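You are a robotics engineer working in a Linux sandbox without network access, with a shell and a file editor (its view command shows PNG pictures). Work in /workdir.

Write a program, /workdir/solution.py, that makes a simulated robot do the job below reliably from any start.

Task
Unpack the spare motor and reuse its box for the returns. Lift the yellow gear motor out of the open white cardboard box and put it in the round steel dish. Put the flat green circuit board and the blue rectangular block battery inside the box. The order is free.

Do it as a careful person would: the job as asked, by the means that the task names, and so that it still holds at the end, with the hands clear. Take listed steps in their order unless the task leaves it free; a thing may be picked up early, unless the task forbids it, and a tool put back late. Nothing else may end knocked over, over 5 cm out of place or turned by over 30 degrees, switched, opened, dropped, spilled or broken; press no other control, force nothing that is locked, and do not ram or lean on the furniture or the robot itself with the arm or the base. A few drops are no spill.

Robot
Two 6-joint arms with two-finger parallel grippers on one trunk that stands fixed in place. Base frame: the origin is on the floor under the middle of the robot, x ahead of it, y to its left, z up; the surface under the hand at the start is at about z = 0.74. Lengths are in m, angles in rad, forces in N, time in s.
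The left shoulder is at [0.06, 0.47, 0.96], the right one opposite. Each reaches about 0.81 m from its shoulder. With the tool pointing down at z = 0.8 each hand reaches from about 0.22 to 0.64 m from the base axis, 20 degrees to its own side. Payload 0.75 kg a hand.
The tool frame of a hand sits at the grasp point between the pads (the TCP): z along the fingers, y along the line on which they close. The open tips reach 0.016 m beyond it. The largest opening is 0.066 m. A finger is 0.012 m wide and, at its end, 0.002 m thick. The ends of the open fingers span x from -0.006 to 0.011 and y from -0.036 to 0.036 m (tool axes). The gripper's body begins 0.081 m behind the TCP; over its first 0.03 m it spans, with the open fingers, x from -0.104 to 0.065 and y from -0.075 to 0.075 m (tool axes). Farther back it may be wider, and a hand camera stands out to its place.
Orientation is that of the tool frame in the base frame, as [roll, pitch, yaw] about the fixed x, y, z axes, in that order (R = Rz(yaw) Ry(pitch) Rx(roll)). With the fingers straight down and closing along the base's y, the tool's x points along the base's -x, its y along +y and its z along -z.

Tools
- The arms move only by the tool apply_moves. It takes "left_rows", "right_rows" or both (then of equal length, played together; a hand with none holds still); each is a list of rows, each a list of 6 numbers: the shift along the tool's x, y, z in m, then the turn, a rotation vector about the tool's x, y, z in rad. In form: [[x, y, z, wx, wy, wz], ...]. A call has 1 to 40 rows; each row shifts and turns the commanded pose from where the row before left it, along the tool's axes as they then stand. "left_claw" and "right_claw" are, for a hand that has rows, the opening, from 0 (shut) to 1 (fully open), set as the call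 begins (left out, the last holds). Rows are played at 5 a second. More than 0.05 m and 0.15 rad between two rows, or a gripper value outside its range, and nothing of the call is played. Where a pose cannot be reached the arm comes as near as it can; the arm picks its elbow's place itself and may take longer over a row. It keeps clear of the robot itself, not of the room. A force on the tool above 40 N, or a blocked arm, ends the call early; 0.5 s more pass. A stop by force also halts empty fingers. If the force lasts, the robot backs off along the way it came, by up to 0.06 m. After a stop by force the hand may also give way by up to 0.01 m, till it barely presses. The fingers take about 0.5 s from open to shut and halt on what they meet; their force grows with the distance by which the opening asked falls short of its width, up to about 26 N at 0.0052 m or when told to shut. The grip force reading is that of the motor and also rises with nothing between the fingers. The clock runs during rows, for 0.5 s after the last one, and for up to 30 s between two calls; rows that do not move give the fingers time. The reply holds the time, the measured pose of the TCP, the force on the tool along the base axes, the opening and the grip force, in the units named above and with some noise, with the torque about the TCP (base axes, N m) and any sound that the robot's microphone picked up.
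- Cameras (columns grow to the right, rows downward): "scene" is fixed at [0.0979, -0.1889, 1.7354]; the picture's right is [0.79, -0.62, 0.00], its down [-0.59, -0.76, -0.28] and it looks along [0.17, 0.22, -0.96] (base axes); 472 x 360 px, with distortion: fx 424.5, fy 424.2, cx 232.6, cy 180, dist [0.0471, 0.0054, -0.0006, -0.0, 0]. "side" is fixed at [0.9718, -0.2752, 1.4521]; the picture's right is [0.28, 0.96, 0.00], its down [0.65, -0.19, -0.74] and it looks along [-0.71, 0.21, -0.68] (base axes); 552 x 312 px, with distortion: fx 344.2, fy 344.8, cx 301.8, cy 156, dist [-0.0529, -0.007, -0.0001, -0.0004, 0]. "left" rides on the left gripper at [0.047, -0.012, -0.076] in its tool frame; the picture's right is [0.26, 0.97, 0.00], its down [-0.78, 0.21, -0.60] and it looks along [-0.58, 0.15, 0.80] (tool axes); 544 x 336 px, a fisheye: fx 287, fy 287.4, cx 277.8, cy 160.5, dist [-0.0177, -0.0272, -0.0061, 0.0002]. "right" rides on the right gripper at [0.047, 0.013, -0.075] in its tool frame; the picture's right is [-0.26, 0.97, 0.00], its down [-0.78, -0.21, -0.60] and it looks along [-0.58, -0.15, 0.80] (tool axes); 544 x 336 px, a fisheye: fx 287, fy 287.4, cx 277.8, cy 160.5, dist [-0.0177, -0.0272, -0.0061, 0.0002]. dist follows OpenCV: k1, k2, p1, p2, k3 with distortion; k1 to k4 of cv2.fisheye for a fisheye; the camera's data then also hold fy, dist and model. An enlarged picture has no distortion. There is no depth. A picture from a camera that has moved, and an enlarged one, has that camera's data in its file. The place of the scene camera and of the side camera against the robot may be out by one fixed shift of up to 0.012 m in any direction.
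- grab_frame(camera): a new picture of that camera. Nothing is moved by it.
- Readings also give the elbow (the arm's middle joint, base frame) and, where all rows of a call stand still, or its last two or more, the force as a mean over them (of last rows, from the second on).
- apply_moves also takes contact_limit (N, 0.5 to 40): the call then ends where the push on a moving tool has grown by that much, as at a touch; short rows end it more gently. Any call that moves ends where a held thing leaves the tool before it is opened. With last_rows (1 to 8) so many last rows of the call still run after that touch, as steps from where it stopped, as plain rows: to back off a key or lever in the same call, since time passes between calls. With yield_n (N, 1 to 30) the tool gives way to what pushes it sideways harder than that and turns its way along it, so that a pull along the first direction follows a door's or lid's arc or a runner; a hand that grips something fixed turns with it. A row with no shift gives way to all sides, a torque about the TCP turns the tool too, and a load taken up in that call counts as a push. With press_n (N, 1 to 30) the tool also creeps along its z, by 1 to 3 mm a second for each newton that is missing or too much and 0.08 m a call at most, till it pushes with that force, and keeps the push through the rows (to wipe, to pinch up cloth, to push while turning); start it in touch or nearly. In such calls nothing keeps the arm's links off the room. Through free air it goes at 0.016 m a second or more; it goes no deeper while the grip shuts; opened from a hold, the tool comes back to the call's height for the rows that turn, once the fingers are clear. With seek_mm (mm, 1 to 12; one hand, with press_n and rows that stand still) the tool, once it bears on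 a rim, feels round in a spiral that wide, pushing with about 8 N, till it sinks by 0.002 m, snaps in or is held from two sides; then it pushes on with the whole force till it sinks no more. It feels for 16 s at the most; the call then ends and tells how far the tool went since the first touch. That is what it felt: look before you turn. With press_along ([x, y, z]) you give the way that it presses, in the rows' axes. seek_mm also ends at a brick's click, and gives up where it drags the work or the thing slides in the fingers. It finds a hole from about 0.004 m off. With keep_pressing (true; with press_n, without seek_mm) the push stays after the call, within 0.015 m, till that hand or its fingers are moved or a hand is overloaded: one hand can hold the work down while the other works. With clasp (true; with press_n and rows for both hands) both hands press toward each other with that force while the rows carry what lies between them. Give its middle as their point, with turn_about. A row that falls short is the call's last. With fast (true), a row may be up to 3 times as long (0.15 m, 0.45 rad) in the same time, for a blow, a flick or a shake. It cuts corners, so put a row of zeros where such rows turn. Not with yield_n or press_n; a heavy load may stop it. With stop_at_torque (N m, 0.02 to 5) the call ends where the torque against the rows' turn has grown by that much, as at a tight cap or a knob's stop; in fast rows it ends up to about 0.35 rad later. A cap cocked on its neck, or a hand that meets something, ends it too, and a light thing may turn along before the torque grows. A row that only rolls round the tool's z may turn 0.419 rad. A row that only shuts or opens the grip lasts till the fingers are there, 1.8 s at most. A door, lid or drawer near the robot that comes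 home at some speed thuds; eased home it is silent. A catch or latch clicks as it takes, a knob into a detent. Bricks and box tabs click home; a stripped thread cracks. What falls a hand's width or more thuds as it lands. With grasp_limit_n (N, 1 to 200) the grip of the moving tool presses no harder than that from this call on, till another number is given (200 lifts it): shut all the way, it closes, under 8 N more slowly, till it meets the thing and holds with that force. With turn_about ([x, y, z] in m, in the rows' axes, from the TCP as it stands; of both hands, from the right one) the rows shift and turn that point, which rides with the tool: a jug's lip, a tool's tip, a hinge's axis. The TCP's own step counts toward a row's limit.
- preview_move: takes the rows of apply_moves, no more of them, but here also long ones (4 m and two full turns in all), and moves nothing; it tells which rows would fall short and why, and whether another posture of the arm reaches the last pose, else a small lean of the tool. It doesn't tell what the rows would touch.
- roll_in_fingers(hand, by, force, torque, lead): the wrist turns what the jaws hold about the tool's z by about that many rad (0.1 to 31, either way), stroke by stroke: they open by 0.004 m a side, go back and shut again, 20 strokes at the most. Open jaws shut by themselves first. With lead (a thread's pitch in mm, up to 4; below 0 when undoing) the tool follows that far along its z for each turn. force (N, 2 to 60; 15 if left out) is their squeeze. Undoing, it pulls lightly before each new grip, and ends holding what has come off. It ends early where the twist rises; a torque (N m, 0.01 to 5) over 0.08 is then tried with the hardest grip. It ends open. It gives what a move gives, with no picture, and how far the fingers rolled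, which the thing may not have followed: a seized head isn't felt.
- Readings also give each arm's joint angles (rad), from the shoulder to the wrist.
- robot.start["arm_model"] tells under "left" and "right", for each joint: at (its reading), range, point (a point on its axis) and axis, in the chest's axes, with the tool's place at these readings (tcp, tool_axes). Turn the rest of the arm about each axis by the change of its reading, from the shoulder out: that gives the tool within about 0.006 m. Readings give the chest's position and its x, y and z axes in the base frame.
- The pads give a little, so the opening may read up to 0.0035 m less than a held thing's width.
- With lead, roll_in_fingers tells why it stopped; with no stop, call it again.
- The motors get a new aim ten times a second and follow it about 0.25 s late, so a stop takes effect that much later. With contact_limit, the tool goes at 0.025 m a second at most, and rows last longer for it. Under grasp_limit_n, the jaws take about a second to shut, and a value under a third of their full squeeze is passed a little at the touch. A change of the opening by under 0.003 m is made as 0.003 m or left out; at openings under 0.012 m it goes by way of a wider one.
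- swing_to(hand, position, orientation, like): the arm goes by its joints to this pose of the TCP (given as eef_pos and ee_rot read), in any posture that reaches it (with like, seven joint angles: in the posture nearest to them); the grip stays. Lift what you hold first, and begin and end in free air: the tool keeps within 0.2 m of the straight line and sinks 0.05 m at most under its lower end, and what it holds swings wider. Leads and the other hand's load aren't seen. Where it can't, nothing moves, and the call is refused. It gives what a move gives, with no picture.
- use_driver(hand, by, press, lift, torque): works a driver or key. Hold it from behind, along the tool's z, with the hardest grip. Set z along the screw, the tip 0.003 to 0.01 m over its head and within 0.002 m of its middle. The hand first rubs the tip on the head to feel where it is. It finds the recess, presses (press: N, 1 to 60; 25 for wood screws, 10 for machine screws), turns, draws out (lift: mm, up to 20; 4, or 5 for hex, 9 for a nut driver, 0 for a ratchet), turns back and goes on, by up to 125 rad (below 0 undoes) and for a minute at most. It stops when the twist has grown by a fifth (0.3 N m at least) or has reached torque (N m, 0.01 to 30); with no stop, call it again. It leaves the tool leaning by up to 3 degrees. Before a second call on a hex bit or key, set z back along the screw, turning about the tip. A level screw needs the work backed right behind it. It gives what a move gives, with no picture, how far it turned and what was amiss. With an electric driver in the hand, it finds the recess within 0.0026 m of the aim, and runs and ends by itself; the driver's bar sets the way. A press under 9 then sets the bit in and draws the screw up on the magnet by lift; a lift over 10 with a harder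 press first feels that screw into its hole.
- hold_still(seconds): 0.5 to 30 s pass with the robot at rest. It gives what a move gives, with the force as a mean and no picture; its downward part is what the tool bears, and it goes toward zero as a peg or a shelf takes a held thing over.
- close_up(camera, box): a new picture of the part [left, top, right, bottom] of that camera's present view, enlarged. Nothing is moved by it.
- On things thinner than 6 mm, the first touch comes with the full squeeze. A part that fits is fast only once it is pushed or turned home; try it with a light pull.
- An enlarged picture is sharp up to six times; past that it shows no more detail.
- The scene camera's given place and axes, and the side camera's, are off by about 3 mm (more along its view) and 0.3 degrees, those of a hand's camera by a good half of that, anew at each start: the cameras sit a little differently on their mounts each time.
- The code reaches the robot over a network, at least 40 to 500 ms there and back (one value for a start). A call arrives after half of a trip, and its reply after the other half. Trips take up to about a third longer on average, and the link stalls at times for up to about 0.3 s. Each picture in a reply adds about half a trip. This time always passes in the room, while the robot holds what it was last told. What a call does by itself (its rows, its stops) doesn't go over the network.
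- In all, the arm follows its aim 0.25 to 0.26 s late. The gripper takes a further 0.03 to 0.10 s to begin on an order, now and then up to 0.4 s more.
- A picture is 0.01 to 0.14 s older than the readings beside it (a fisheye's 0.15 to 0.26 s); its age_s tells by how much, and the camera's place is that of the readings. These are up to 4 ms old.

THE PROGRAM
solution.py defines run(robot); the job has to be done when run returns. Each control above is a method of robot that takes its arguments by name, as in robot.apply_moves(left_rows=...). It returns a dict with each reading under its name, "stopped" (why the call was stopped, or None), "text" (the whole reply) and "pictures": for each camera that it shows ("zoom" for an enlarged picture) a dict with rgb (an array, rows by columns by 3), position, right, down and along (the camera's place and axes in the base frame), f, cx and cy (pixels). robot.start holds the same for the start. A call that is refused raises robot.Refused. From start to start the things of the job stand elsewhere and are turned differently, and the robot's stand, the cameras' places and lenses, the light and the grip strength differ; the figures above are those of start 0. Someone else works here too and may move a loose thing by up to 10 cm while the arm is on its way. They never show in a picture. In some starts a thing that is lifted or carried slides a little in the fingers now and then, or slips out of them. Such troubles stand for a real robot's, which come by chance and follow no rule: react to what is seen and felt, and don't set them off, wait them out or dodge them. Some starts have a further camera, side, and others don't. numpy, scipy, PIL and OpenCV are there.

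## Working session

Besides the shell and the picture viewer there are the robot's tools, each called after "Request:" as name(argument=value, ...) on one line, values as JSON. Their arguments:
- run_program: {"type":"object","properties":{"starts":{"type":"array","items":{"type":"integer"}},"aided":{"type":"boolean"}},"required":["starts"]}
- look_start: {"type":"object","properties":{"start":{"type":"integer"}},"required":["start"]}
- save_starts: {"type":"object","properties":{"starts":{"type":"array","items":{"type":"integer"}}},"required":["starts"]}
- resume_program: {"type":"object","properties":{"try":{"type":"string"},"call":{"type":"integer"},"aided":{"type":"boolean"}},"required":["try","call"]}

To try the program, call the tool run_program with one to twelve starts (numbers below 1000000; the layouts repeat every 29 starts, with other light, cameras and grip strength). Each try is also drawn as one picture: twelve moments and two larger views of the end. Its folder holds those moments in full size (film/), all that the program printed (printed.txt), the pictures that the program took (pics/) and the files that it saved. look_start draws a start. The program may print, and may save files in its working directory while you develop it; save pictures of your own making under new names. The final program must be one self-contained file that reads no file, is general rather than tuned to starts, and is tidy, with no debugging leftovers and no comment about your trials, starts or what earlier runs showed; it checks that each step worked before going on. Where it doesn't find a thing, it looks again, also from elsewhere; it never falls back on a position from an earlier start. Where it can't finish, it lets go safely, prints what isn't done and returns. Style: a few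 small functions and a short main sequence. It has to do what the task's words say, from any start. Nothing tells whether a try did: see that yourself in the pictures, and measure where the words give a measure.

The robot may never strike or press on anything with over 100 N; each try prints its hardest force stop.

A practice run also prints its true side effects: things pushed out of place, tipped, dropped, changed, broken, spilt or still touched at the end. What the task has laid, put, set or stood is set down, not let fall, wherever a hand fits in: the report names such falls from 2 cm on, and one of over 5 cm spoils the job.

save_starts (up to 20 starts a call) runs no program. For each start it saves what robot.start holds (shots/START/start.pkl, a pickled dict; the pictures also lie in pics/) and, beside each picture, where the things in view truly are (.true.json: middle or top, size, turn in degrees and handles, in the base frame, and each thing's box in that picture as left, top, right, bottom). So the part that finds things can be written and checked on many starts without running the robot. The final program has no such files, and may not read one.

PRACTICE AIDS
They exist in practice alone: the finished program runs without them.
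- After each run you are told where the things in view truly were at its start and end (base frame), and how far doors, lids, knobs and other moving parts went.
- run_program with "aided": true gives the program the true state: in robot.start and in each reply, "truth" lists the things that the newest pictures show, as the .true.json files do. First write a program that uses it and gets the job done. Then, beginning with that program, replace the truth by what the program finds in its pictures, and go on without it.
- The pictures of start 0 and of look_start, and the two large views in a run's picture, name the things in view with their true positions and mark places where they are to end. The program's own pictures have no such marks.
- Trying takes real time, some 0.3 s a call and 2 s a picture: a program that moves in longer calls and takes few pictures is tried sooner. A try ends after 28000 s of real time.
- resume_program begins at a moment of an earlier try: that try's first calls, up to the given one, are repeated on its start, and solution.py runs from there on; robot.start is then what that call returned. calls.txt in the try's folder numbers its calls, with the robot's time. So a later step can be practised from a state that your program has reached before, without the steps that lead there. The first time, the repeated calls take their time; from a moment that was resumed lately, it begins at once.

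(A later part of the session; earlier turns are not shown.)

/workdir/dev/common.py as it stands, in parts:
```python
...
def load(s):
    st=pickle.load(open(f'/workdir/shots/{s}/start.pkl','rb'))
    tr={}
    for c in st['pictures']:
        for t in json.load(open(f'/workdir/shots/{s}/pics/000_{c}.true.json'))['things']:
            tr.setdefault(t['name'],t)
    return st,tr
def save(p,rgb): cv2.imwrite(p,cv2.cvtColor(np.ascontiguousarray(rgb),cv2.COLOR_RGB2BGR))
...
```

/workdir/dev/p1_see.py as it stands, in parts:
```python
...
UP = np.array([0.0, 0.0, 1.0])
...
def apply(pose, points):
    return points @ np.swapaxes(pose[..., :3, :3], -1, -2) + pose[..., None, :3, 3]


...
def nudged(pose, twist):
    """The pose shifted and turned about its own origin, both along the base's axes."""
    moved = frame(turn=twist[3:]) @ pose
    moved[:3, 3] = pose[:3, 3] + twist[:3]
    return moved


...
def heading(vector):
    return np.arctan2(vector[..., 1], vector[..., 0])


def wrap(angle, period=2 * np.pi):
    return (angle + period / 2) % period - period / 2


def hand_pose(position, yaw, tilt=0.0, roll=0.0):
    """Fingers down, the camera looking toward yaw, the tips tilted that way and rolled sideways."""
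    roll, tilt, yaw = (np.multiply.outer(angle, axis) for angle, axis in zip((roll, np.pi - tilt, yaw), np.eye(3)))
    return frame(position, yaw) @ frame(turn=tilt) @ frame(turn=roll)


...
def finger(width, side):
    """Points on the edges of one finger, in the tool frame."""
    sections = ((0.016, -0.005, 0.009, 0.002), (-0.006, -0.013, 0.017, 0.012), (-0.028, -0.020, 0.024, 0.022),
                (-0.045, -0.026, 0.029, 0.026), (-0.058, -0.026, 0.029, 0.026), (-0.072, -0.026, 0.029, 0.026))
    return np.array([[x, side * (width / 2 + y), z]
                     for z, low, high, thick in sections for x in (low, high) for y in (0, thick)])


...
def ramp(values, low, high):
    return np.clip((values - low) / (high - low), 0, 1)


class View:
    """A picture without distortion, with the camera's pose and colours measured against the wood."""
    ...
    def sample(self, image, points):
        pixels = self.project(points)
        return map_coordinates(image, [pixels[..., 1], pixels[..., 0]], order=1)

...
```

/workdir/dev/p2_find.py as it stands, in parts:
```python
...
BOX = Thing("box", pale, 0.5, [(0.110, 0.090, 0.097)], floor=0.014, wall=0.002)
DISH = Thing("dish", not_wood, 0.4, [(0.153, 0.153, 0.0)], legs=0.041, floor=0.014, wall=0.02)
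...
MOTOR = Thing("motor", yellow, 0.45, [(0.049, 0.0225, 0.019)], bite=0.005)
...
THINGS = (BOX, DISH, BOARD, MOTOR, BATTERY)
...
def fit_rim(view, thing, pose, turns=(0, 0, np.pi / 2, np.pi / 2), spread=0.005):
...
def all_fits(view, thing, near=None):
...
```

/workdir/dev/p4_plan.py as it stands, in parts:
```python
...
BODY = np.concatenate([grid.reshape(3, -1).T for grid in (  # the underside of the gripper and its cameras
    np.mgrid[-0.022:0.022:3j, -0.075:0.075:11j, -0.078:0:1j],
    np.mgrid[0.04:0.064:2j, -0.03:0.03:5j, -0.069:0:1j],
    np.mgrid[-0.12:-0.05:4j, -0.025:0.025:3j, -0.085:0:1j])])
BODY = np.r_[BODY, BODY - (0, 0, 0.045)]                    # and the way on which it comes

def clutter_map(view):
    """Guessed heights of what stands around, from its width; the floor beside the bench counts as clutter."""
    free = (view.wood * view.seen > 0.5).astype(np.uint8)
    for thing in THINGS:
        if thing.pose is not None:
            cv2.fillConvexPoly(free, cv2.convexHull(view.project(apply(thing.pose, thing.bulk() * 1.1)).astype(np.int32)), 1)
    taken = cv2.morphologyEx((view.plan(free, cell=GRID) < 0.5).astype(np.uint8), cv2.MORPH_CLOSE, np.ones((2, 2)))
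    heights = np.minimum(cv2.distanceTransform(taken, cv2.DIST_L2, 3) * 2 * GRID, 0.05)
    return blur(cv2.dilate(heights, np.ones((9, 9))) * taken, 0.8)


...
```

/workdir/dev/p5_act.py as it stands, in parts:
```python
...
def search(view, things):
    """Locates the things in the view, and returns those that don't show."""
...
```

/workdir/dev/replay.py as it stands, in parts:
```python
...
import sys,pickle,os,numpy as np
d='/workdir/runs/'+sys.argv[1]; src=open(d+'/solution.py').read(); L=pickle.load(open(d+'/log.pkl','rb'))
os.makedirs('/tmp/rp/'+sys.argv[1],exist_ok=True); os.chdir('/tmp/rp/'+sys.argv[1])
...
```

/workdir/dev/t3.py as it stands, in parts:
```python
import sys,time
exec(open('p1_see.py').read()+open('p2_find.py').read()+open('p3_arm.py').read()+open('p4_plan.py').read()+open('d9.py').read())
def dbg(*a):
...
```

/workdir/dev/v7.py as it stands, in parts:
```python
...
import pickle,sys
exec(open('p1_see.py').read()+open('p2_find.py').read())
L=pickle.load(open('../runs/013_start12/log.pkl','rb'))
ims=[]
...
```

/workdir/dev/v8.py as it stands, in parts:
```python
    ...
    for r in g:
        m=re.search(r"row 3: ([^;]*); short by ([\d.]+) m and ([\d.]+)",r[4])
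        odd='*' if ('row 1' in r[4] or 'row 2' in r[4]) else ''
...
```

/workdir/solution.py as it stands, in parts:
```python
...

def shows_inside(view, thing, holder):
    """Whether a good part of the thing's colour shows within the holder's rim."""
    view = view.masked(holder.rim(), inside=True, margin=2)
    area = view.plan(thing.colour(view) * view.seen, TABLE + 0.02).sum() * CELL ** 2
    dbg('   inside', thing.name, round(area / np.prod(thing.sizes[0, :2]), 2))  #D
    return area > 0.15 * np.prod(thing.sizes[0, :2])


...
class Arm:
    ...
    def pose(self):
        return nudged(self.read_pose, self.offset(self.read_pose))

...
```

```bash
cd /workdir/dev; cat > v9.py <<'E'
import pickle,re,numpy as np,collections
exec(open('p1_see.py').read())
np.set_printoptions(precision=4, suppress=True, linewidth=170)
o=pickle.load(open('../runs/015_start12/prev.pkl','rb'))
D=[];ok=[];c=collections.Counter()
for w,y,z,yaw,t,r,txt in o:
    if 'row 1' in txt or 'row 2' in txt: c['early']+=1; continue
    m=re.search(r"row 3: ([^;]*); short by ([\d.]+) m and ([\d.]+)",txt)
    if not m: ok.append((w,z,yaw,t,r,.12)); c['ok']+=1; continue
    c[m[1]]+=1
    if 'body' in m[1] and float(m[3])<.01: D.append((w,z,yaw,t,r,.12+float(m[2])))
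D=np.array(D);print(c,len(D))
P=hand_pose(np.c_[D[:,5],0*D[:,0],D[:,1]],D[:,2],D[:,3],D[:,4])
from scipy.optimize import least_squares
def dist(p,P,w):
    a,b,rad,hx,hy,z0,z1,cx,ws=p[:9]
    pts=np.array([[x*hx+cx,y*hy,z] for x in(-1,1) for y in np.linspace(-1,1,3) for z in np.linspace(z0,z1,12)])
    Q=np.array([apply(Pi,pts+np.sign(pts[:,1:2])*(0,ws*(wi-.066)/2,0)) for Pi,wi in zip(P,w)])
    dx,dz=Q[...,0]-a,Q[...,2]-b
    d=np.hypot(np.maximum(dx,0),np.maximum(dz,0))+np.minimum(np.maximum(dx,dz),0)
    return d.min(1)-rad
for x0 in ([.19,.77,.02,.01,.035,.016,-.07,0,0],[.17,.74,.05,.01,.035,.0,-.07,0,1]):
    f=least_squares(lambda p:dist(p,P,D[:,0]),x0,loss='soft_l1',f_scale=.002,x_scale=[.01]*8+[1])
    r=dist(f.x,P,D[:,0]);print(f.x,np.percentile(r,[0,5,25,50,75,95,100]))
import matplotlib; matplotlib.use('Agg'); import matplotlib.pyplot as plt
fig,ax=plt.subplots(1,2,figsize=(13,6))
lean=P[:,0,2]
s=ax[0].scatter(D[:,5],D[:,1],c=lean,cmap='coolwarm',s=18); plt.colorbar(s); ax[0].set_title('tcp; colour = finger dir x')
ax[1].scatter(lean,r,c=D[:,0]); plt.savefig('h.png',dpi=70)
E
python3 v9.py
```

```text
Counter({"the arm would meet the robot's body": 510, 'early': 9, "the arm can't take that pose from this posture": 1}) 510
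[ 0.4324  1.0955 -0.2277 -0.      0.0369 -0.0433 -0.1881  0.0013  0.992 ] [-0.0155 -0.0106 -0.0043 -0.0001  0.0051  0.0252  0.0543]
[ 0.1753  0.8339  0.0658 -0.      0.0091 -0.079  -0.1384 -0.0118  0.6062] [-0.0427 -0.023  -0.0075 -0.0002  0.0066  0.0225  0.0319]Traceback (most recent call last):
  File "/workdir/dev/v9.py", line 25, in <module>
    import matplotlib; matplotlib.use('Agg'); import matplotlib.pyplot as plt
    ^^^^^^^^^^^^^^^^^
ModuleNotFoundError: No module named 'matplotlib'
```

```bash
cd /workdir/dev; cat > v9.py <<'E'
import pickle,re,numpy as np,collections
from common import save
exec(open('p1_see.py').read())
np.set_printoptions(precision=4, suppress=True, linewidth=170)
o=pickle.load(open('../runs/015_start12/prev.pkl','rb'))
D=[]
for w,y,z,yaw,t,r,txt in o:
    if 'row 1' in txt or 'row 2' in txt: continue
    m=re.search(r"row 3: ([^;]*); short by ([\d.]+) m and ([\d.]+)",txt)
    if m and 'body' in m[1] and float(m[3])<.01: D.append((w,z,yaw,t,r,.12+float(m[2]),y))
D=np.array(D)
P=hand_pose(np.c_[D[:,5],0*D[:,0],D[:,1]],D[:,2],D[:,3],D[:,4])
pickle.dump((D,P),open('body.pkl','wb'))
im=np.full((640,1200,3),255,np.uint8)
for k,w in enumerate((.066,.036)):
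    for d,p in zip(D,P):
        if d[0]!=w: continue
        a=p[:3,3]; b=a-.015*p[:3,2]; f=lambda q:(int(k*600+(q[0]-.12)*3300),int(620-(q[2]-.735)*4500))
        col=(int(255*abs(p[0,1])),0,int(255*(1-abs(p[0,1]))))
        cv2.line(im,f(a),f(b),(190,190,190),1,cv2.LINE_AA); cv2.circle(im,f(a),3,col,-1)
    for x in np.arange(.14,.3,.02): cv2.putText(im,'%.2f'%x,(int(k*600+(x-.12)*3300)-15,635),0,.45,(0,0,0),1)
for z in np.arange(.74,.87,.02): cv2.putText(im,'%.2f'%z,(0,int(620-(z-.735)*4500)),0,.45,(0,0,0),1)
save('h.png',im)
E
python3 v9.py
```

```text
(no output)
```

View /workdir/dev/h.png

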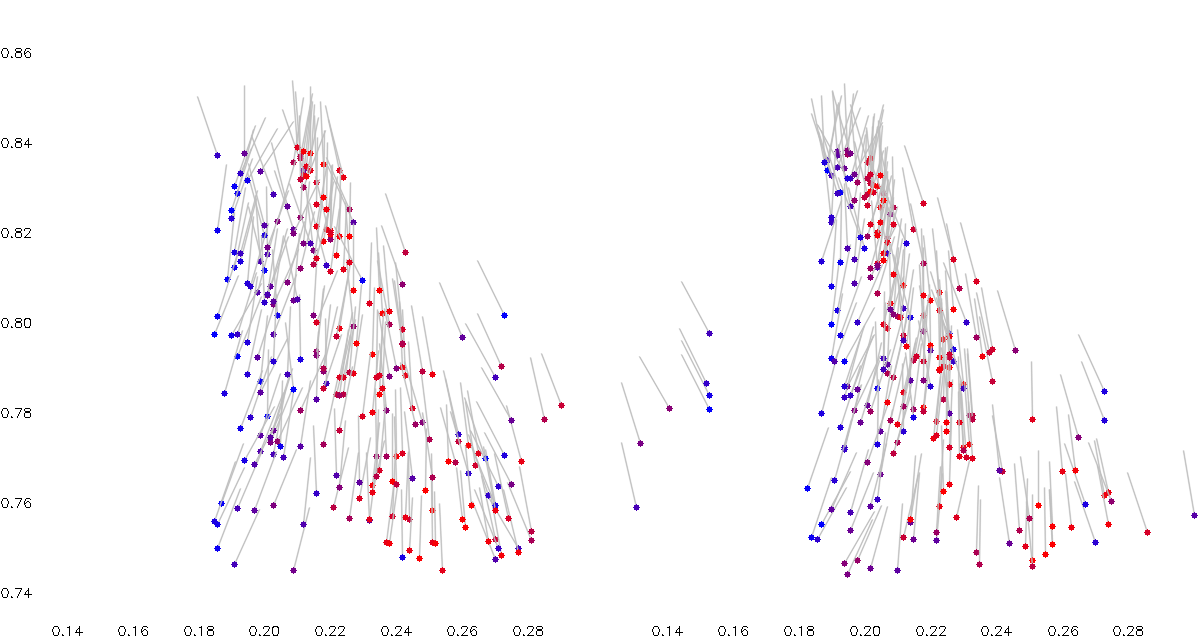

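```bash
cd /workdir/dev; cat > v10.py <<'E'
import pickle,numpy as np
exec(open('p1_see.py').read()); s=open('p4_plan.py').read(); exec(s[:s.index('def clutter_map')])
np.set_printoptions(precision=4, suppress=True, linewidth=170)
from scipy.optimize import least_squares
D,P=pickle.load(open('body.pkl','rb'))
Q=np.array([apply(p,np.r_[finger(w,-1),finger(w,1),BODY]) for p,w in zip(P,D[:,0])])
def d1(p): return np.minimum(p[0]-Q[...,0],p[1]-Q[...,2]).max(1)
def d2(p):
    dx,dz=Q[...,0]-p[0],Q[...,2]-p[1]
    return p[2]-(np.hypot(np.maximum(dx,0),np.maximum(dz,0))+np.minimum(np.maximum(dx,dz),0)).min(1)
for d,x0 in((d1,[.18,.85]),(d2,[.16,.83,.02])):
    f=least_squares(d,x0,loss='soft_l1',f_scale=.002,x_scale=.01); r=d(f.x); print(f.x,np.percentile(r,[0,1,5,25,50,75,95,100]))
    k=np.argsort(r)[:6]; print(np.c_[D[k][:,:6],r[k]])
E
python3 v10.py
```

```text
[0.1746 0.8316] [-0.0075 -0.0056 -0.0044 -0.0018 -0.0001  0.0016  0.0113  0.023 ]
[[ 0.066   0.75    1.5659  0.1799  0.2996  0.277  -0.0075]
 [ 0.066   0.8026  0.1503  0.557   0.2936  0.273  -0.0069]
 [ 0.036   0.8266  1.2394 -0.4254  0.      0.205  -0.0066]
 [ 0.036   0.7793  0.139   0.4897 -0.      0.273  -0.0061]
 [ 0.036   0.7562  1.7621 -0.4783  0.142   0.274  -0.0061]
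 [ 0.036   0.7796 -1.0208 -0.4774 -0.289   0.251  -0.0056]]
[ 0.1815  0.8379 -0.0068] [-0.0074 -0.0059 -0.0044 -0.0018 -0.0001  0.0017  0.0113  0.0232]
[[ 0.066   0.75    1.5659  0.1799  0.2996  0.277  -0.0074]
 [ 0.066   0.8026  0.1503  0.557   0.2936  0.273  -0.0068]
 [ 0.036   0.8266  1.2394 -0.4254  0.      0.205  -0.0065]
 [ 0.036   0.7796 -1.0208 -0.4774 -0.289   0.251  -0.0061]
 [ 0.036   0.7793  0.139   0.4897 -0.      0.273  -0.006 ]
 [ 0.036   0.7562  1.7621 -0.4783  0.142   0.274  -0.006 ]]
```

```bash
cd /workdir/dev; cat d9.py t4.py t3.py t2.py; ls /tmp/rp ../runs; nproc
```

```text
import pickle
from common import load,save,grid
STARTS=(0,1,2,3,5,6,7,8,9,10,11,12)
def views(s):
    V,shift=pickle.load(open(f'c9/{s}.pkl','rb')); return [View(*v) for v in V],shift,load(s)[1]
def centre(tr,n): return np.array(tr[n].get('centre',tr[n].get('top')))
def crop(v,p,r,size=128):
    u=v.project(p[None])[0]; k=v.lens[0]*r/((p-v.pose[:3,3])@v.pose[:3,2]); s=size/2/k
    return cv2.warpAffine(v.rgb,np.array([[s,0,size/2-s*u[0]],[0,s,size/2-s*u[1]]]),(size,size),flags=cv2.INTER_CUBIC)
import sys,pickle,glob
exec(open('p1_see.py').read()+open('p2_find.py').read()+open('d9.py').read())
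def dbg(*a): pass
def compare(t): pass
def cue(view,g):
    spots=np.mgrid[-0.045:0.0451:0.0015,-0.016:0.0161:0.0015,0.019:1:1].reshape(3,-1).T
    red=view.sample(ramp(view.red,0.3,0.6)*view.seen,apply(g,spots))
    return (red*np.clip(spots[:,0]/.015,-1,1)).sum(),red.sum()
o=[]
for f in sorted(glob.glob('/tmp/rp/*.pkl')):
    l=[]
    for n,i,v,a,T,tr in pickle.load(open(f,'rb')):
        if n=='motor_middle':
            V=View(*v); g=a[0]; s=np.sign((T['box'][0][:3,3]-g[:3,3])@g[:3,0]); c,m=cue(V,g)
            l.append('%s%.0f/%.0f'%('S' if v[0].shape[1]!=680 else 'h',s*c,m))
    print(f[8:-4],' '.join(l))
l=[]
for s in STARTS:
    V,sh,tr=views(s)
    for t in THINGS: t.pose=None
    locate(V[0],BOX); g=all_fits(V[0],MOTOR)[0][1]; c,m=cue(V[0],g); l.append('%.0f/%.0f'%(np.sign((BOX.pose[:3,3]-g[:3,3])@g[:3,0])*c,m))
print(l)
rng=np.random.default_rng(1)
for f in sorted(glob.glob('/tmp/rp/*.pkl')):
    k=0
    for n,i,v,a,T,tr in pickle.load(open(f,'rb')):
        if n=='follow_rim' and not('start3' in f and 30<i<100):
            H=BOX if a[0]=='box' else DISH; V=View(*v); P=T[a[0]][0]; sc=fit_rim(V,H,P,(0,0),.0025)[0]
            neg=[]
            for j in range(10):
                an=rng.uniform(0,7); r=rng.uniform(.015,.08); neg.append(fit_rim(V,H,nudged(P,np.r_[r*np.cos(an),r*np.sin(an),0,0,0,rng.normal()*.1]),(0,),.0025)[0])
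            print(f[8:-4],i,a[0],'seen %.2f'%V.sample(V.seen,np.linspace(*(lambda c:(c,np.roll(c,1,0)))(apply(P,H.corners()[[1,3,7,5]] if H is BOX else H.corners())),20)).mean(),'pos %.2f'%sc,'neg',np.sort(neg)[::-1][:3].round(2))
import sys,time
exec(open('p1_see.py').read()+open('p2_find.py').read()+open('p3_arm.py').read()+open('p4_plan.py').read()+open('d9.py').read())
def dbg(*a):
    if 'relay' in a[0]: print(*a)
def compare(t): pass
class B: pass
def desc(arm,h):
    z=h[:3,2]; return '%s st%.3f tilt%2.0f'%(arm.side[0],arm.stretch(h),np.degrees(np.arccos(-z[2])))
ims=[]
for s in map(int,sys.argv[1:]) if len(sys.argv)>1 else STARTS:
    V,sh,tr=views(s); R=B(); R.start=load(s)[0]; b=B(); b.arms=[Arm(R,h) for h in('left','right')]
    for a in b.arms: a.errors[8:11]=sh
    for t in THINGS: t.pose=None
    for t in THINGS: locate(V[0],t)
    b.clutter=clutter_map(V[0]); t0=time.time(); ims.append(cv2.resize(cv2.applyColorMap((b.clutter/.06*255).astype(np.uint8),cv2.COLORMAP_TURBO)[::-1,::-1,::-1],None,fx=2,fy=2))
    for th,ho in ((MOTOR,DISH),(BOARD,BOX),(BATTERY,BOX)):
        o=[]
        for a in b.arms:
            c,g=min((best_grasp(b,a,th,y) for y in (0,np.pi)),key=lambda x:x[0])
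            if c>150: continue
            d,p=best_delivery(b,a,th,np.linalg.inv(g),ho)
            e='%s c%.1f al%.0f'%(desc(a,th.pose@g),c,g[0,3]*1e3)
            if th is BOARD:
                c2,g2=min((best_grasp(b,a,th,y,9) for y in (0,np.pi)),key=lambda x:x[0]); e+=' [turn %.0f c%.1f %s]'%(np.degrees(wrap(heading(g2[:3,1])-np.pi/2,np.pi)),c2,desc(a,th.pose@g2)[2:])
            o.append(e+' -> %.1f %s'%(d,desc(a,ho.pose@p)[2:]))
        print(s,th.name[-5:],' | '.join(o))
save('h.png',grid(ims[:6],2))
import sys,time
exec(open('p1_see.py').read()+open('p2_find.py').read()+open('d9.py').read())
NAMES={'spares box':BOX,'parts dish':DISH,'blinker kit board':BOARD,'block battery':BATTERY,'gear motor':MOTOR}
def report(view,tr,sh,near=False,keep=True):
    out=[]
    for n,th in NAMES.items():
        c=centre(tr,n)+sh
        f=all_fits(view,th,c if near else None)
        good=[x for x in f if np.linalg.norm(x[1][:2,3]-c[:2])<.03]; bad=[x[0] for x in f if np.linalg.norm(x[1][:2,3]-c[:2])>=.03]
        if not good: out.append('%s  -- /%.2f           '%(n[-4:],max(bad+[0]))); continue
        v,p,size,holder=good[0]
        if keep: th.pose=p
        if th is MOTOR: p=tail_forward(view,p)@frame((.01,0,0))
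        dy=np.degrees(wrap(heading(p[:3,0])-np.radians(tr[n]['yaw']+(90 if th is MOTOR else 0)),2*np.pi if th is MOTOR else np.pi))
        e=(p[:2,3]-c[:2])*1e3
        if th is BOX and keep: sh=sh+np.r_[e/1e3,0]
        out.append('%s %.2f/%.2f(%2.0f,%2.0f,%3.0f)%s'%(n[-4:],v,max(bad+[0]),*e,0 if th is DISH else dy,'' if (size==th.sizes[0]).all() else 'L'))
    return '|'.join(out),sh
if __name__=='__main__':
  for s in map(int,sys.argv[2:]) if len(sys.argv)>2 else STARTS:
    V,sh,tr=views(s); BOX.pose=DISH.pose=None; t=time.time()
    r,sh=report(V[0],tr,sh); print('%2d'%s,r,'%.0fs'%(time.time()-t))
    if sys.argv[1]=='h':
        for v in V[1:]: print('  ',report(v,tr,sh,True,False)[0])
../runs:
003_start0
004_start1
004_start10
004_start2
004_start3
005_start0
006_start4
007_start1
008_start1
009_start0
009_start1
009_start10
009_start11
009_start12
009_start2
009_start3
009_start5
009_start6
009_start7
009_start8
009_start9
010_start0
011_start1
011_start2
011_start3
011_start9
012_start1
013_start0
013_start12
013_start2
013_start4
014_start12
015_start12

/tmp/rp:
010_start0
010_start0.pkl
011_start1
011_start1.pkl
011_start3
011_start3.pkl
011_start9
011_start9.pkl
2
```

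```bash
cd /workdir/dev; df -h /workdir /tmp | tail -2; mkdir -p ds; cat > ds.py <<'E'
"""replays runs and stores the cases of locate / follow_rim / shows_inside with the truth -> ds/<run>.pkl"""
import sys,pickle,os,numpy as np
def build(run):
    d='/workdir/runs/'+run; src=open(d+'/solution.py').read(); L=pickle.load(open(d+'/log.pkl','rb'))
    os.makedirs('/tmp/rp/'+run,exist_ok=True); os.chdir('/tmp/rp/'+run)
    G={'__name__':'sol'}; exec(src,G)
    class Fake:
        start=L[0][2]; Refused=RuntimeError; i=0
        def __getattr__(s,n):
            def f(**k):
                Fake.i+=1; assert L[Fake.i][0]==n,(Fake.i,n); return L[Fake.i][2]
            return f
    V={}; C=[]; depth=[0]
    def hook(name):
        if name not in G: return
        old=G[name]
        def new(view,thing,*a):
            if Fake.i not in V: V[Fake.i]=(view.rgb,view.seen>.5,view.lens,view.pose.copy())
            tr={}
            for n,k,o in L[:Fake.i+1]:
                for t in o.get('truth') or []: tr[t['name']]=t
            if not depth[0]: C.append(dict(fn=name,i=Fake.i,thing=thing.name,args=[getattr(x,'name',x) for x in a],state={t.name:(None if t.pose is None else t.pose.copy(),t.size) for t in G['THINGS']},truth={k:tr.get(v) for k,v in G['_NAMES'].items()}))
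            depth[0]+=1
            try: return old(view,thing,*a)
            finally: depth[0]-=1
        G[name]=new
    for n in('follow_rim','locate','shows_inside'): hook(n)
    try: G['_run'](G['_Rec'](Fake()))
    except Exception as e: print(run,'ended',repr(e))
    pickle.dump((V,C),open('/workdir/dev/ds/%s.pkl'%run,'wb')); print(run,len(V),len(C))
for r in sys.argv[1:]: build(r)
E
export OMP_NUM_THREADS=1; (python3 ds.py 013_start12 010_start0 011_start1 011_start3 >/tmp/a.txt 2>&1 &  python3 ds.py 013_start0 013_start2 013_start4 011_start9 011_start2 > /tmp/b.txt 2>&1; wait); grep -v Looking /tmp/a.txt /tmp/b.txt
```

```text
/dev/vda        252G  3.0G   79G   4% /
/dev/vda        252G  3.0G   79G   4% /
/tmp/a.txt:Not done: the motor isn't in the dish.
/tmp/a.txt:Not done: the battery isn't in the box.
/tmp/a.txt:013_start12 51 113
/tmp/a.txt:Trouble: the circuit board slipped out of the fingers
/tmp/a.txt:Trouble: the box isn't where it was
/tmp/a.txt:Trouble: the box isn't where it was
/tmp/a.txt:Trouble: the circuit board slipped out of the fingers
/tmp/a.txt:Trouble: the box isn't where it was
/tmp/a.txt:Trouble: the box isn't where it was
/tmp/a.txt:Trouble: the circuit board slipped out of the fingers
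/tmp/a.txt:Trouble: the circuit board isn't where it was
/tmp/a.txt:Trouble: the circuit board isn't where it was
/tmp/a.txt:Trouble: the circuit board isn't where it was
/tmp/a.txt:Not done: the circuit board isn't in the box.
/tmp/a.txt:Not done: the battery isn't in the box.
/tmp/a.txt:010_start0 37 71
/tmp/a.txt:011_start1 28 49
/tmp/a.txt:Trouble: the motor doesn't stay in its place
/tmp/a.txt:Trouble: the motor doesn't stay in its place
/tmp/a.txt:Trouble: the motor doesn't stay in its place
/tmp/a.txt:011_start3 42 89
/tmp/b.txt:013_start0 13 19
/tmp/b.txt:013_start2 17 27
/tmp/b.txt:013_start4 15 23
/tmp/b.txt:011_start9 26 44
/tmp/b.txt:Trouble: the circuit board slipped out of the fingers
/tmp/b.txt:Trouble: stopped in row 1 (right hand): the force on the tool passed its limit at 40 N (the readings are from after the stop); the commanded pose is now the measured one
/tmp/b.txt:Trouble: the circuit board can't be found
/tmp/b.txt:Trouble: the circuit board can't be found
/tmp/b.txt:Trouble: the circuit board can't be found
/tmp/b.txt:Trouble: the circuit board can't be found
/tmp/b.txt:Trouble: the circuit board can't be found
/tmp/b.txt:Trouble: the circuit board can't be found
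/tmp/b.txt:Trouble: the circuit board can't be found
/tmp/b.txt:Trouble: the circuit board can't be found
/tmp/b.txt:Not done: the circuit board isn't in the box.
/tmp/b.txt:Not done: the battery isn't in the box.
/tmp/b.txt:011_start2 74 114
```

```bash
cd /workdir/dev; cat > t5.py <<'E'
"""regression on stored cases: t5.py rim|<thing> [run prefixes]"""
import sys,pickle,glob
exec(open('p1_see.py').read()+open('p2_find.py').read()+open('d9.py').read())
def dbg(*a): pass
def compare(t): pass
if 'PATCH' in __import__('os').environ: exec(open(__import__('os').environ['PATCH']).read())
BY={t.name:t for t in THINGS}; rng=np.random.default_rng(1)
def restore(c):
    for t in THINGS: t.pose,t.size=c['state'][t.name]
what=sys.argv[1]
for f in sorted(g for p in (sys.argv[2:] or ['']) for g in glob.glob('ds/%s*.pkl'%p)):
    V,C=pickle.load(open(f,'rb')); out=[]; sh=None; seen=set()
    for c in C:
        if sh is None and c['state']['box'][0] is not None: sh=c['state']['box'][0][:2,3]-c['truth']['box']['centre'][:2]
        v=V[c['i']]; scene=v[0].shape[1]!=680; t=c['truth'][c['thing']]
        key=(c['fn'],c['thing'],tuple((v[3][:3,3]/.01).round()),tuple(np.round(t['centre'],2)) if t else 0)
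        if key in seen or t is None: continue
        seen.add(key); restore(c); th=BY[c['thing']]
        if what=='rim' and c['fn']=='follow_rim':
            view=View(*v); P=th.pose; sc,Q=fit_rim(view,th,P,(0,0),.0025); neg=[]
            for j in range(5):
                an=rng.uniform(0,7); r=rng.uniform(.02,.08); neg.append(fit_rim(view,th,nudged(P,np.r_[r*np.cos(an),r*np.sin(an),0,0,0,rng.normal()*.1]),(0,),.0025)[0])
            out.append('%d%s %.2f/%.2f(%.0f,%.0f)'%(c['i'],th.name[0],sc,max(neg),np.linalg.norm(Q[:2,3]-t['centre'][:2]-sh)*1e3,0 if th is DISH else np.degrees(wrap(heading(Q[:3,0])-np.radians(t['yaw']),np.pi))))
        elif c['fn']=='locate' and what in c['thing']:
            F=all_fits(View(*v),th,*c['args']); ce=np.array(t['centre'][:2])+(0 if sh is None else sh); far=.02+.008*(th is MOTOR)
            good=[x for x in F if np.linalg.norm(x[1][:2,3]-ce)<far]; bad=max([x[0] for x in F if np.linalg.norm(x[1][:2,3]-ce)>=far]+[0])
            if not good:
                if scene or c['args'] or bad>.8*th.least: out.append('%d%s --/%.2f'%(c['i'],'S'*scene,bad))
                continue
            p=good[0][1]; yaw=np.radians(t['yaw']+90*(th is MOTOR))
            if th is MOTOR: ce=ce+.01*np.array([np.cos(yaw),np.sin(yaw)])*np.sign((p[:2,3]-ce)@[np.cos(yaw),np.sin(yaw)])
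            out.append('%d%s %.2f/%.2f(%.0f,%.0f)'%(c['i'],'S'*scene,good[0][0],bad,np.linalg.norm(p[:2,3]-ce)*1e3,np.degrees(wrap(heading(p[:3,0])-yaw,np.pi))))
    print(f[3:-4],' '.join(out))
E
cat > /tmp/p_a.py <<'E'
def yellow(view):
    hue = ramp(-view.blue - 1.3 * view.red, 0.2, 0.38)
    return hue * ramp(view.blue, -0.02, -0.12) * ramp(view.red, -0.35, -0.25) * ramp(view.light, -1.3, -1.0)
MOTOR.colour=yellow
E
export OMP_NUM_THREADS=1; python3 t5.py motor > /tmp/a.txt & PATCH=/tmp/p_a.py python3 t5.py motor > /tmp/b.txt; wait; cat /tmp/a.txt; echo; cat /tmp/b.txt
```

```text
010_start0 10S 0.91/0.37(4,3) 26 0.77/0.00(4,2) 28 0.81/0.00(3,2)
011_start1 13S 0.97/0.26(4,-1) 29 0.85/0.00(3,-3) 32 0.78/0.00(2,-1) 35 0.80/0.00(4,-1)
011_start2 9S 0.91/0.38(1,-10) 25 0.67/0.00(10,-2) 27 0.76/0.00(7,2)
011_start3 10S 0.89/0.39(2,7) 26 0.79/0.00(3,-0) 29 0.83/0.00(4,-1) 32 0.86/0.00(3,-1) 35 0.82/0.00(4,-0) 49 0.85/0.00(3,-1) 52 0.83/0.00(5,-2) 60 0.82/0.00(5,-1) 94 0.88/0.00(3,-2)
011_start9 8S 0.96/0.16(1,1) 24 0.96/0.00(6,0) 26 0.99/0.00(5,0) 72S 0.76/0.16(4,1) 74 0.73/0.00(3,-1) 76 0.75/0.00(3,-1)
013_start0 10S 0.91/0.38(4,3) 25 0.78/0.00(5,0) 27 0.80/0.00(4,0)
013_start12 12S 0.76/0.31(3,-2) 42 0.81/0.00(3,-0) 44 0.89/0.00(4,0) 80 0.46/0.00(2,1) 91S 0.82/0.31(2,1) 93 0.37/0.00(2,0) 119 0.34/0.00(4,-0)
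013_start2 9S 0.91/0.41(1,-10) 24 0.75/0.00(9,-1) 26 0.79/0.00(5,1)
013_start4 8S 0.67/0.37(6,-3) 23 0.72/0.00(6,-2) 25 0.71/0.00(6,-3) 27 0.68/0.00(5,-0) 29 0.55/0.00(9,-2)

010_start0 10S 0.85/0.40(3,-6) 26 0.77/0.00(4,0) 28 0.83/0.00(3,1)
011_start1 13S 0.89/0.23(3,-5) 29 0.85/0.00(4,-0) 32 0.78/0.00(3,-1) 35 0.79/0.00(4,-1)
011_start2 9S 0.88/0.40(1,-9) 25 0.59/0.00(2,-0) 27 0.68/0.00(3,1)
011_start3 10S 0.86/0.39(2,4) 26 0.75/0.00(3,-0) 29 0.84/0.00(4,-1) 32 0.81/0.00(4,-1) 35 0.81/0.00(5,-1) 49 0.82/0.00(3,-1) 52 0.82/0.00(5,-2) 60 0.81/0.00(4,-1) 94 0.83/0.00(3,-1)
011_start9 8S 0.91/0.00(1,1) 24 0.88/0.00(3,-1) 26 0.94/0.00(5,0) 72S 0.68/0.00(4,-1) 74 0.67/0.00(3,-1) 76 0.76/0.00(3,-1)
013_start0 10S 0.85/0.39(3,-11) 25 0.78/0.00(5,0) 27 0.81/0.00(4,1)
013_start12 12S 0.89/0.31(2,-2) 42 0.73/0.00(3,-0) 44 0.80/0.00(4,1) 80 0.62/0.00(2,1) 91S 0.80/0.31(2,0) 93 0.53/0.00(2,1) 119 0.49/0.00(2,0)
013_start2 9S 0.88/0.40(1,-9) 24 0.72/0.00(9,-1) 26 0.71/0.00(5,0)
013_start4 8S 0.70/0.37(6,-3) 23 0.68/0.00(5,-11) 25 0.66/0.00(4,-11) 27 0.67/0.00(5,-7) 29 0.56/0.00(10,-0)
```

```bash
cd /workdir/dev; cat > /tmp/p_a.py <<'E'
def yellow(view):
    hue = ramp(-view.blue - 1.3 * np.minimum(view.red, 0), 0.2, 0.36)
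    return hue * ramp(view.blue, -0.02, -0.12) * ramp(view.red, -0.35, -0.25) * ramp(view.light, -1.3, -1.0)
MOTOR.colour=yellow
E
cat > /tmp/p_b.py <<'E'
def yellow(view):
    hue = ramp(-view.blue - 1.0 * view.red, 0.15, 0.3)
    return hue * ramp(view.blue, -0.02, -0.12) * ramp(view.red, -0.35, -0.25) * ramp(view.light, -1.3, -1.0)
MOTOR.colour=yellow
E
export OMP_NUM_THREADS=1; PATCH=/tmp/p_a.py python3 t5.py motor > /tmp/a.txt & PATCH=/tmp/p_b.py python3 t5.py motor > /tmp/b.txt; wait; cat /tmp/a.txt; echo; cat /tmp/b.txt
```

```text
010_start0 10S 0.95/0.38(4,2) 26 0.89/0.00(5,1) 28 0.94/0.00(3,1)
011_start1 13S 1.01/0.28(3,1) 29 0.88/0.00(3,-2) 32 0.81/0.00(2,-1) 35 0.83/0.00(4,-1)
011_start2 9S 0.94/0.38(1,-9) 25 0.81/0.00(10,-2) 27 0.96/0.00(3,2)
011_start3 10S 0.93/0.39(3,4) 26 0.83/0.00(2,-1) 29 0.85/0.00(5,-1) 32 0.90/0.00(3,-1) 35 0.85/0.00(4,-1) 49 0.88/0.00(3,-1) 52 0.87/0.00(5,-2) 60 0.84/0.00(3,-1) 94 0.91/0.00(3,-2)
011_start9 8S 0.98/0.17(1,1) 24 0.99/0.00(6,0) 26 1.01/0.00(5,0) 72S 0.77/0.17(4,1) 74 0.72/0.00(4,-1) 76 0.75/0.00(3,-1)
013_start0 10S 0.95/0.38(4,2) 25 0.87/0.00(4,1) 27 0.90/0.00(4,0)
013_start12 12S 0.95/0.31(2,2) 42 0.94/0.00(2,0) 44 0.97/0.00(2,-0) 80 0.74/0.00(2,1) 91S 0.84/0.32(2,0) 93 0.63/0.00(2,1) 119 0.60/0.00(2,0)
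013_start2 9S 0.94/0.38(1,-9) 24 0.84/0.00(2,-2) 26 0.97/0.00(5,1)
013_start4 8S 0.88/0.36(6,-2) 23 0.81/0.00(6,-1) 25 0.83/0.00(6,-3) 27 0.79/0.00(5,-3) 29 0.67/0.00(9,-1)

010_start0 10S 0.88/0.35(3,-6) 26 0.86/0.00(5,0) 28 0.90/0.00(3,1)
011_start1 13S 0.94/0.27(3,-1) 29 0.88/0.00(4,-1) 32 0.82/0.00(5,-1) 35 0.83/0.00(4,-1)
011_start2 9S 0.93/0.38(2,-2) 25 0.73/0.00(3,1) 27 0.83/0.00(3,1)
011_start3 10S 0.92/0.39(2,4) 26 0.79/0.00(4,-1) 29 0.86/0.00(5,-1) 32 0.85/0.00(4,-1) 35 0.83/0.00(5,-1) 49 0.86/0.00(3,-1) 52 0.85/0.00(5,-2) 60 0.84/0.00(4,-1) 94 0.87/0.00(3,-1)
011_start9 8S 0.94/0.00(3,1) 24 0.96/0.00(3,-0) 26 1.00/0.00(5,0) 72S 0.72/0.00(4,-1) 74 0.67/0.00(4,-2) 76 0.76/0.00(3,-1)
013_start0 10S 0.88/0.38(3,-6) 25 0.86/0.00(5,0) 27 0.88/0.00(4,1)
013_start12 12S 0.95/0.31(2,-2) 42 0.83/0.00(2,-1) 44 0.89/0.00(4,0) 80 0.74/0.00(2,1) 91S 0.82/0.33(1,-0) 93 0.64/0.00(2,0) 119 0.60/0.00(2,1)
013_start2 9S 0.93/0.38(2,-2) 24 0.84/0.00(8,-1) 26 0.86/0.00(5,1)
013_start4 8S 0.87/0.36(5,1) 23 0.80/0.00(6,-6) 25 0.76/0.00(5,-3) 27 0.77/0.00(5,-2) 29 0.73/0.00(10,-1)
```

```bash
cd /workdir/dev; cat > /tmp/p_c.py <<'E'
def rim_score(view, thing):
    if thing is BOX:
        along = np.linspace(-0.92, 0.92, 16)
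        unit = np.concatenate([np.c_[along, 0 * along + side, 0 * along][:, axes]
                               for side in (-1, 1) for axes in ([0, 1, 2], [1, 0, 2])])
        points, outward = unit * (BOX.size / 2 - 0.001) + UP * BOX.size[2], 0.0022 * np.fix(unit)
    else:
        unit = Rotation.from_rotvec(np.outer(np.arange(64) * np.pi / 32, UP)).apply([1, 0, 0])
        points, outward = unit * 0.074 + UP * DISH.legs, 0.003 * unit
    tone = view.light - 2 * view.blue * (thing is DISH)

    def score(poses):
        inside, on, outside, beside = (apply(poses, points + off) for off in (-outward, 0, outward, np.cross(UP, 2 * outward) - outward))
        inner, rim, outer, other = (view.sample(tone, p) / 0.35 for p in (inside, on, outside, beside))
        if thing is BOX:
            edge = (view.sample(view.blue, on) - view.sample(view.blue, outside)) / 0.35
            clear = (np.tanh(rim - inner) + np.tanh(rim - outer + np.maximum(edge, 0))) / 2
        else:
            clear = np.tanh(abs(outer - inner)) - np.tanh(abs(other - inner))
        seen = view.sample(view.seen, inside) * view.sample(view.seen, outside)
        return (clear * seen * (1 - view.sample(view.wood, inside))).sum(1) / (0.75 * seen.sum(1) + 0.25 * len(unit))
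    return score
E
export OMP_NUM_THREADS=1; python3 t5.py rim 011 013 > /tmp/a.txt & PATCH=/tmp/p_c.py python3 t5.py rim 011 013 > /tmp/b.txt; wait; cat /tmp/a.txt; echo; cat /tmp/b.txt
```

```text
011_start1 29b 0.63/0.26(1,0) 32b 0.55/0.33(0,0) 35b 0.54/0.13(0,0) 55d 0.36/0.07(3,0) 57d 0.55/0.09(1,0) 73d 0.60/0.18(2,0) 191b 0.42/0.23(1,0) 193b 0.40/0.34(1,1) 215b 0.60/0.07(0,0) 250b 0.52/0.13(1,-1) 252b 0.50/0.36(1,0)
011_start2 25b 0.71/0.31(0,-0) 27b 0.51/0.11(1,-0) 49d 0.23/0.10(5,0) 51d 0.40/0.18(3,0) 67d 0.59/0.19(2,0)
011_start3 26b 0.63/0.09(0,0) 29b 0.55/0.12(0,0) 32b 0.59/0.17(0,-0) 35b 0.54/0.22(0,-0) 49b 0.61/0.08(0,0) 52b 0.48/0.23(1,0) 60b 0.47/0.06(0,0) 94b 0.63/0.14(0,0) 127d 0.42/0.07(6,0) 129d 0.50/0.11(3,0) 145d 0.58/0.15(4,0) 219b 0.29/0.07(1,1) 221b 0.29/0.12(3,2) 243b 0.46/0.13(0,-0) 275b 0.43/0.18(1,0) 277b 0.37/0.20(2,2) 295b 0.42/0.12(0,-0)
011_start9 24b 0.47/0.26(1,-0) 26b 0.46/0.19(1,-0) 95d 0.47/0.10(5,0) 97d 0.44/0.16(2,0) 113d 0.56/0.18(2,0) 148b 0.32/0.03(2,-1) 150b 0.36/0.32(4,3) 171b 0.51/0.23(1,-1) 208b 0.51/0.16(1,0) 210b 0.50/0.06(0,-0)
013_start0 25b 0.61/0.07(0,-0) 27b 0.54/0.30(0,-0) 45d 0.45/0.11(3,0) 83b 0.46/0.14(0,0) 125b 0.47/0.17(1,0)
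013_start12 29b 0.27/0.12(1,-2) 44b 0.26/0.11(1,-2) 212b 0.46/0.07(2,-0)
013_start2 24b 0.67/0.21(0,-1) 26b 0.51/0.24(1,-0) 44d 0.32/0.21(3,0) 84b 0.52/0.04(0,-0) 98b 0.44/0.19(0,-1) 148b 0.53/0.08(0,-1)
013_start4 23b 0.47/0.19(0,-0) 25b 0.43/0.18(0,-1) 27b 0.45/0.23(0,-0) 29b 0.37/0.18(1,-1) 50d 0.53/0.20(6,0) 86b 0.48/0.28(1,-0) 128b 0.55/0.28(1,-0)

011_start1 29b 0.74/0.32(1,0) 32b 0.64/0.36(0,0) 35b 0.63/0.15(0,0) 55d 0.36/0.07(3,0) 57d 0.55/0.09(1,0) 73d 0.60/0.18(2,0) 191b 0.48/0.28(0,1) 193b 0.47/0.41(1,1) 215b 0.70/0.07(0,0) 250b 0.60/0.15(1,-1) 252b 0.57/0.40(1,0)
011_start2 25b 0.81/0.35(1,-0) 27b 0.66/0.13(1,-0) 49d 0.23/0.10(5,0) 51d 0.40/0.18(3,0) 67d 0.59/0.19(2,0)
011_start3 26b 0.76/0.09(0,0) 29b 0.68/0.14(0,-0) 32b 0.71/0.17(0,-0) 35b 0.68/0.32(0,-0) 49b 0.74/0.14(0,0) 52b 0.62/0.28(1,0) 60b 0.61/0.08(0,0) 94b 0.76/0.11(0,0) 127d 0.42/0.07(6,0) 129d 0.50/0.11(3,0) 145d 0.58/0.15(4,0) 219b 0.31/0.10(1,1) 221b 0.40/0.12(2,1) 243b 0.58/0.17(0,0) 275b 0.53/0.19(1,0) 277b 0.47/0.22(1,0) 295b 0.54/0.15(0,-0)
011_start9 24b 0.61/0.30(1,-0) 26b 0.59/0.23(1,-0) 95d 0.47/0.10(5,0) 97d 0.44/0.16(2,0) 113d 0.56/0.18(2,0) 148b 0.33/0.03(2,-1) 150b 0.42/0.38(2,1) 171b 0.62/0.28(1,-1) 208b 0.57/0.17(0,0) 210b 0.57/0.06(0,-0)
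013_start0 25b 0.71/0.09(0,-0) 27b 0.65/0.35(0,0) 45d 0.45/0.11(3,0) 83b 0.52/0.17(0,0) 125b 0.52/0.20(1,0)
013_start12 29b 0.38/0.19(1,-1) 44b 0.36/0.14(1,-2) 212b 0.51/0.08(2,-0)
013_start2 24b 0.78/0.24(0,-1) 26b 0.66/0.28(1,-0) 44d 0.32/0.21(3,0) 84b 0.56/0.04(0,-0) 98b 0.49/0.20(0,-1) 148b 0.57/0.11(0,-1)
013_start4 23b 0.59/0.25(0,-0) 25b 0.55/0.23(0,-0) 27b 0.58/0.30(0,-0) 29b 0.46/0.20(1,-1) 50d 0.53/0.20(6,0) 86b 0.50/0.28(1,-0) 128b 0.57/0.29(1,-0)
```

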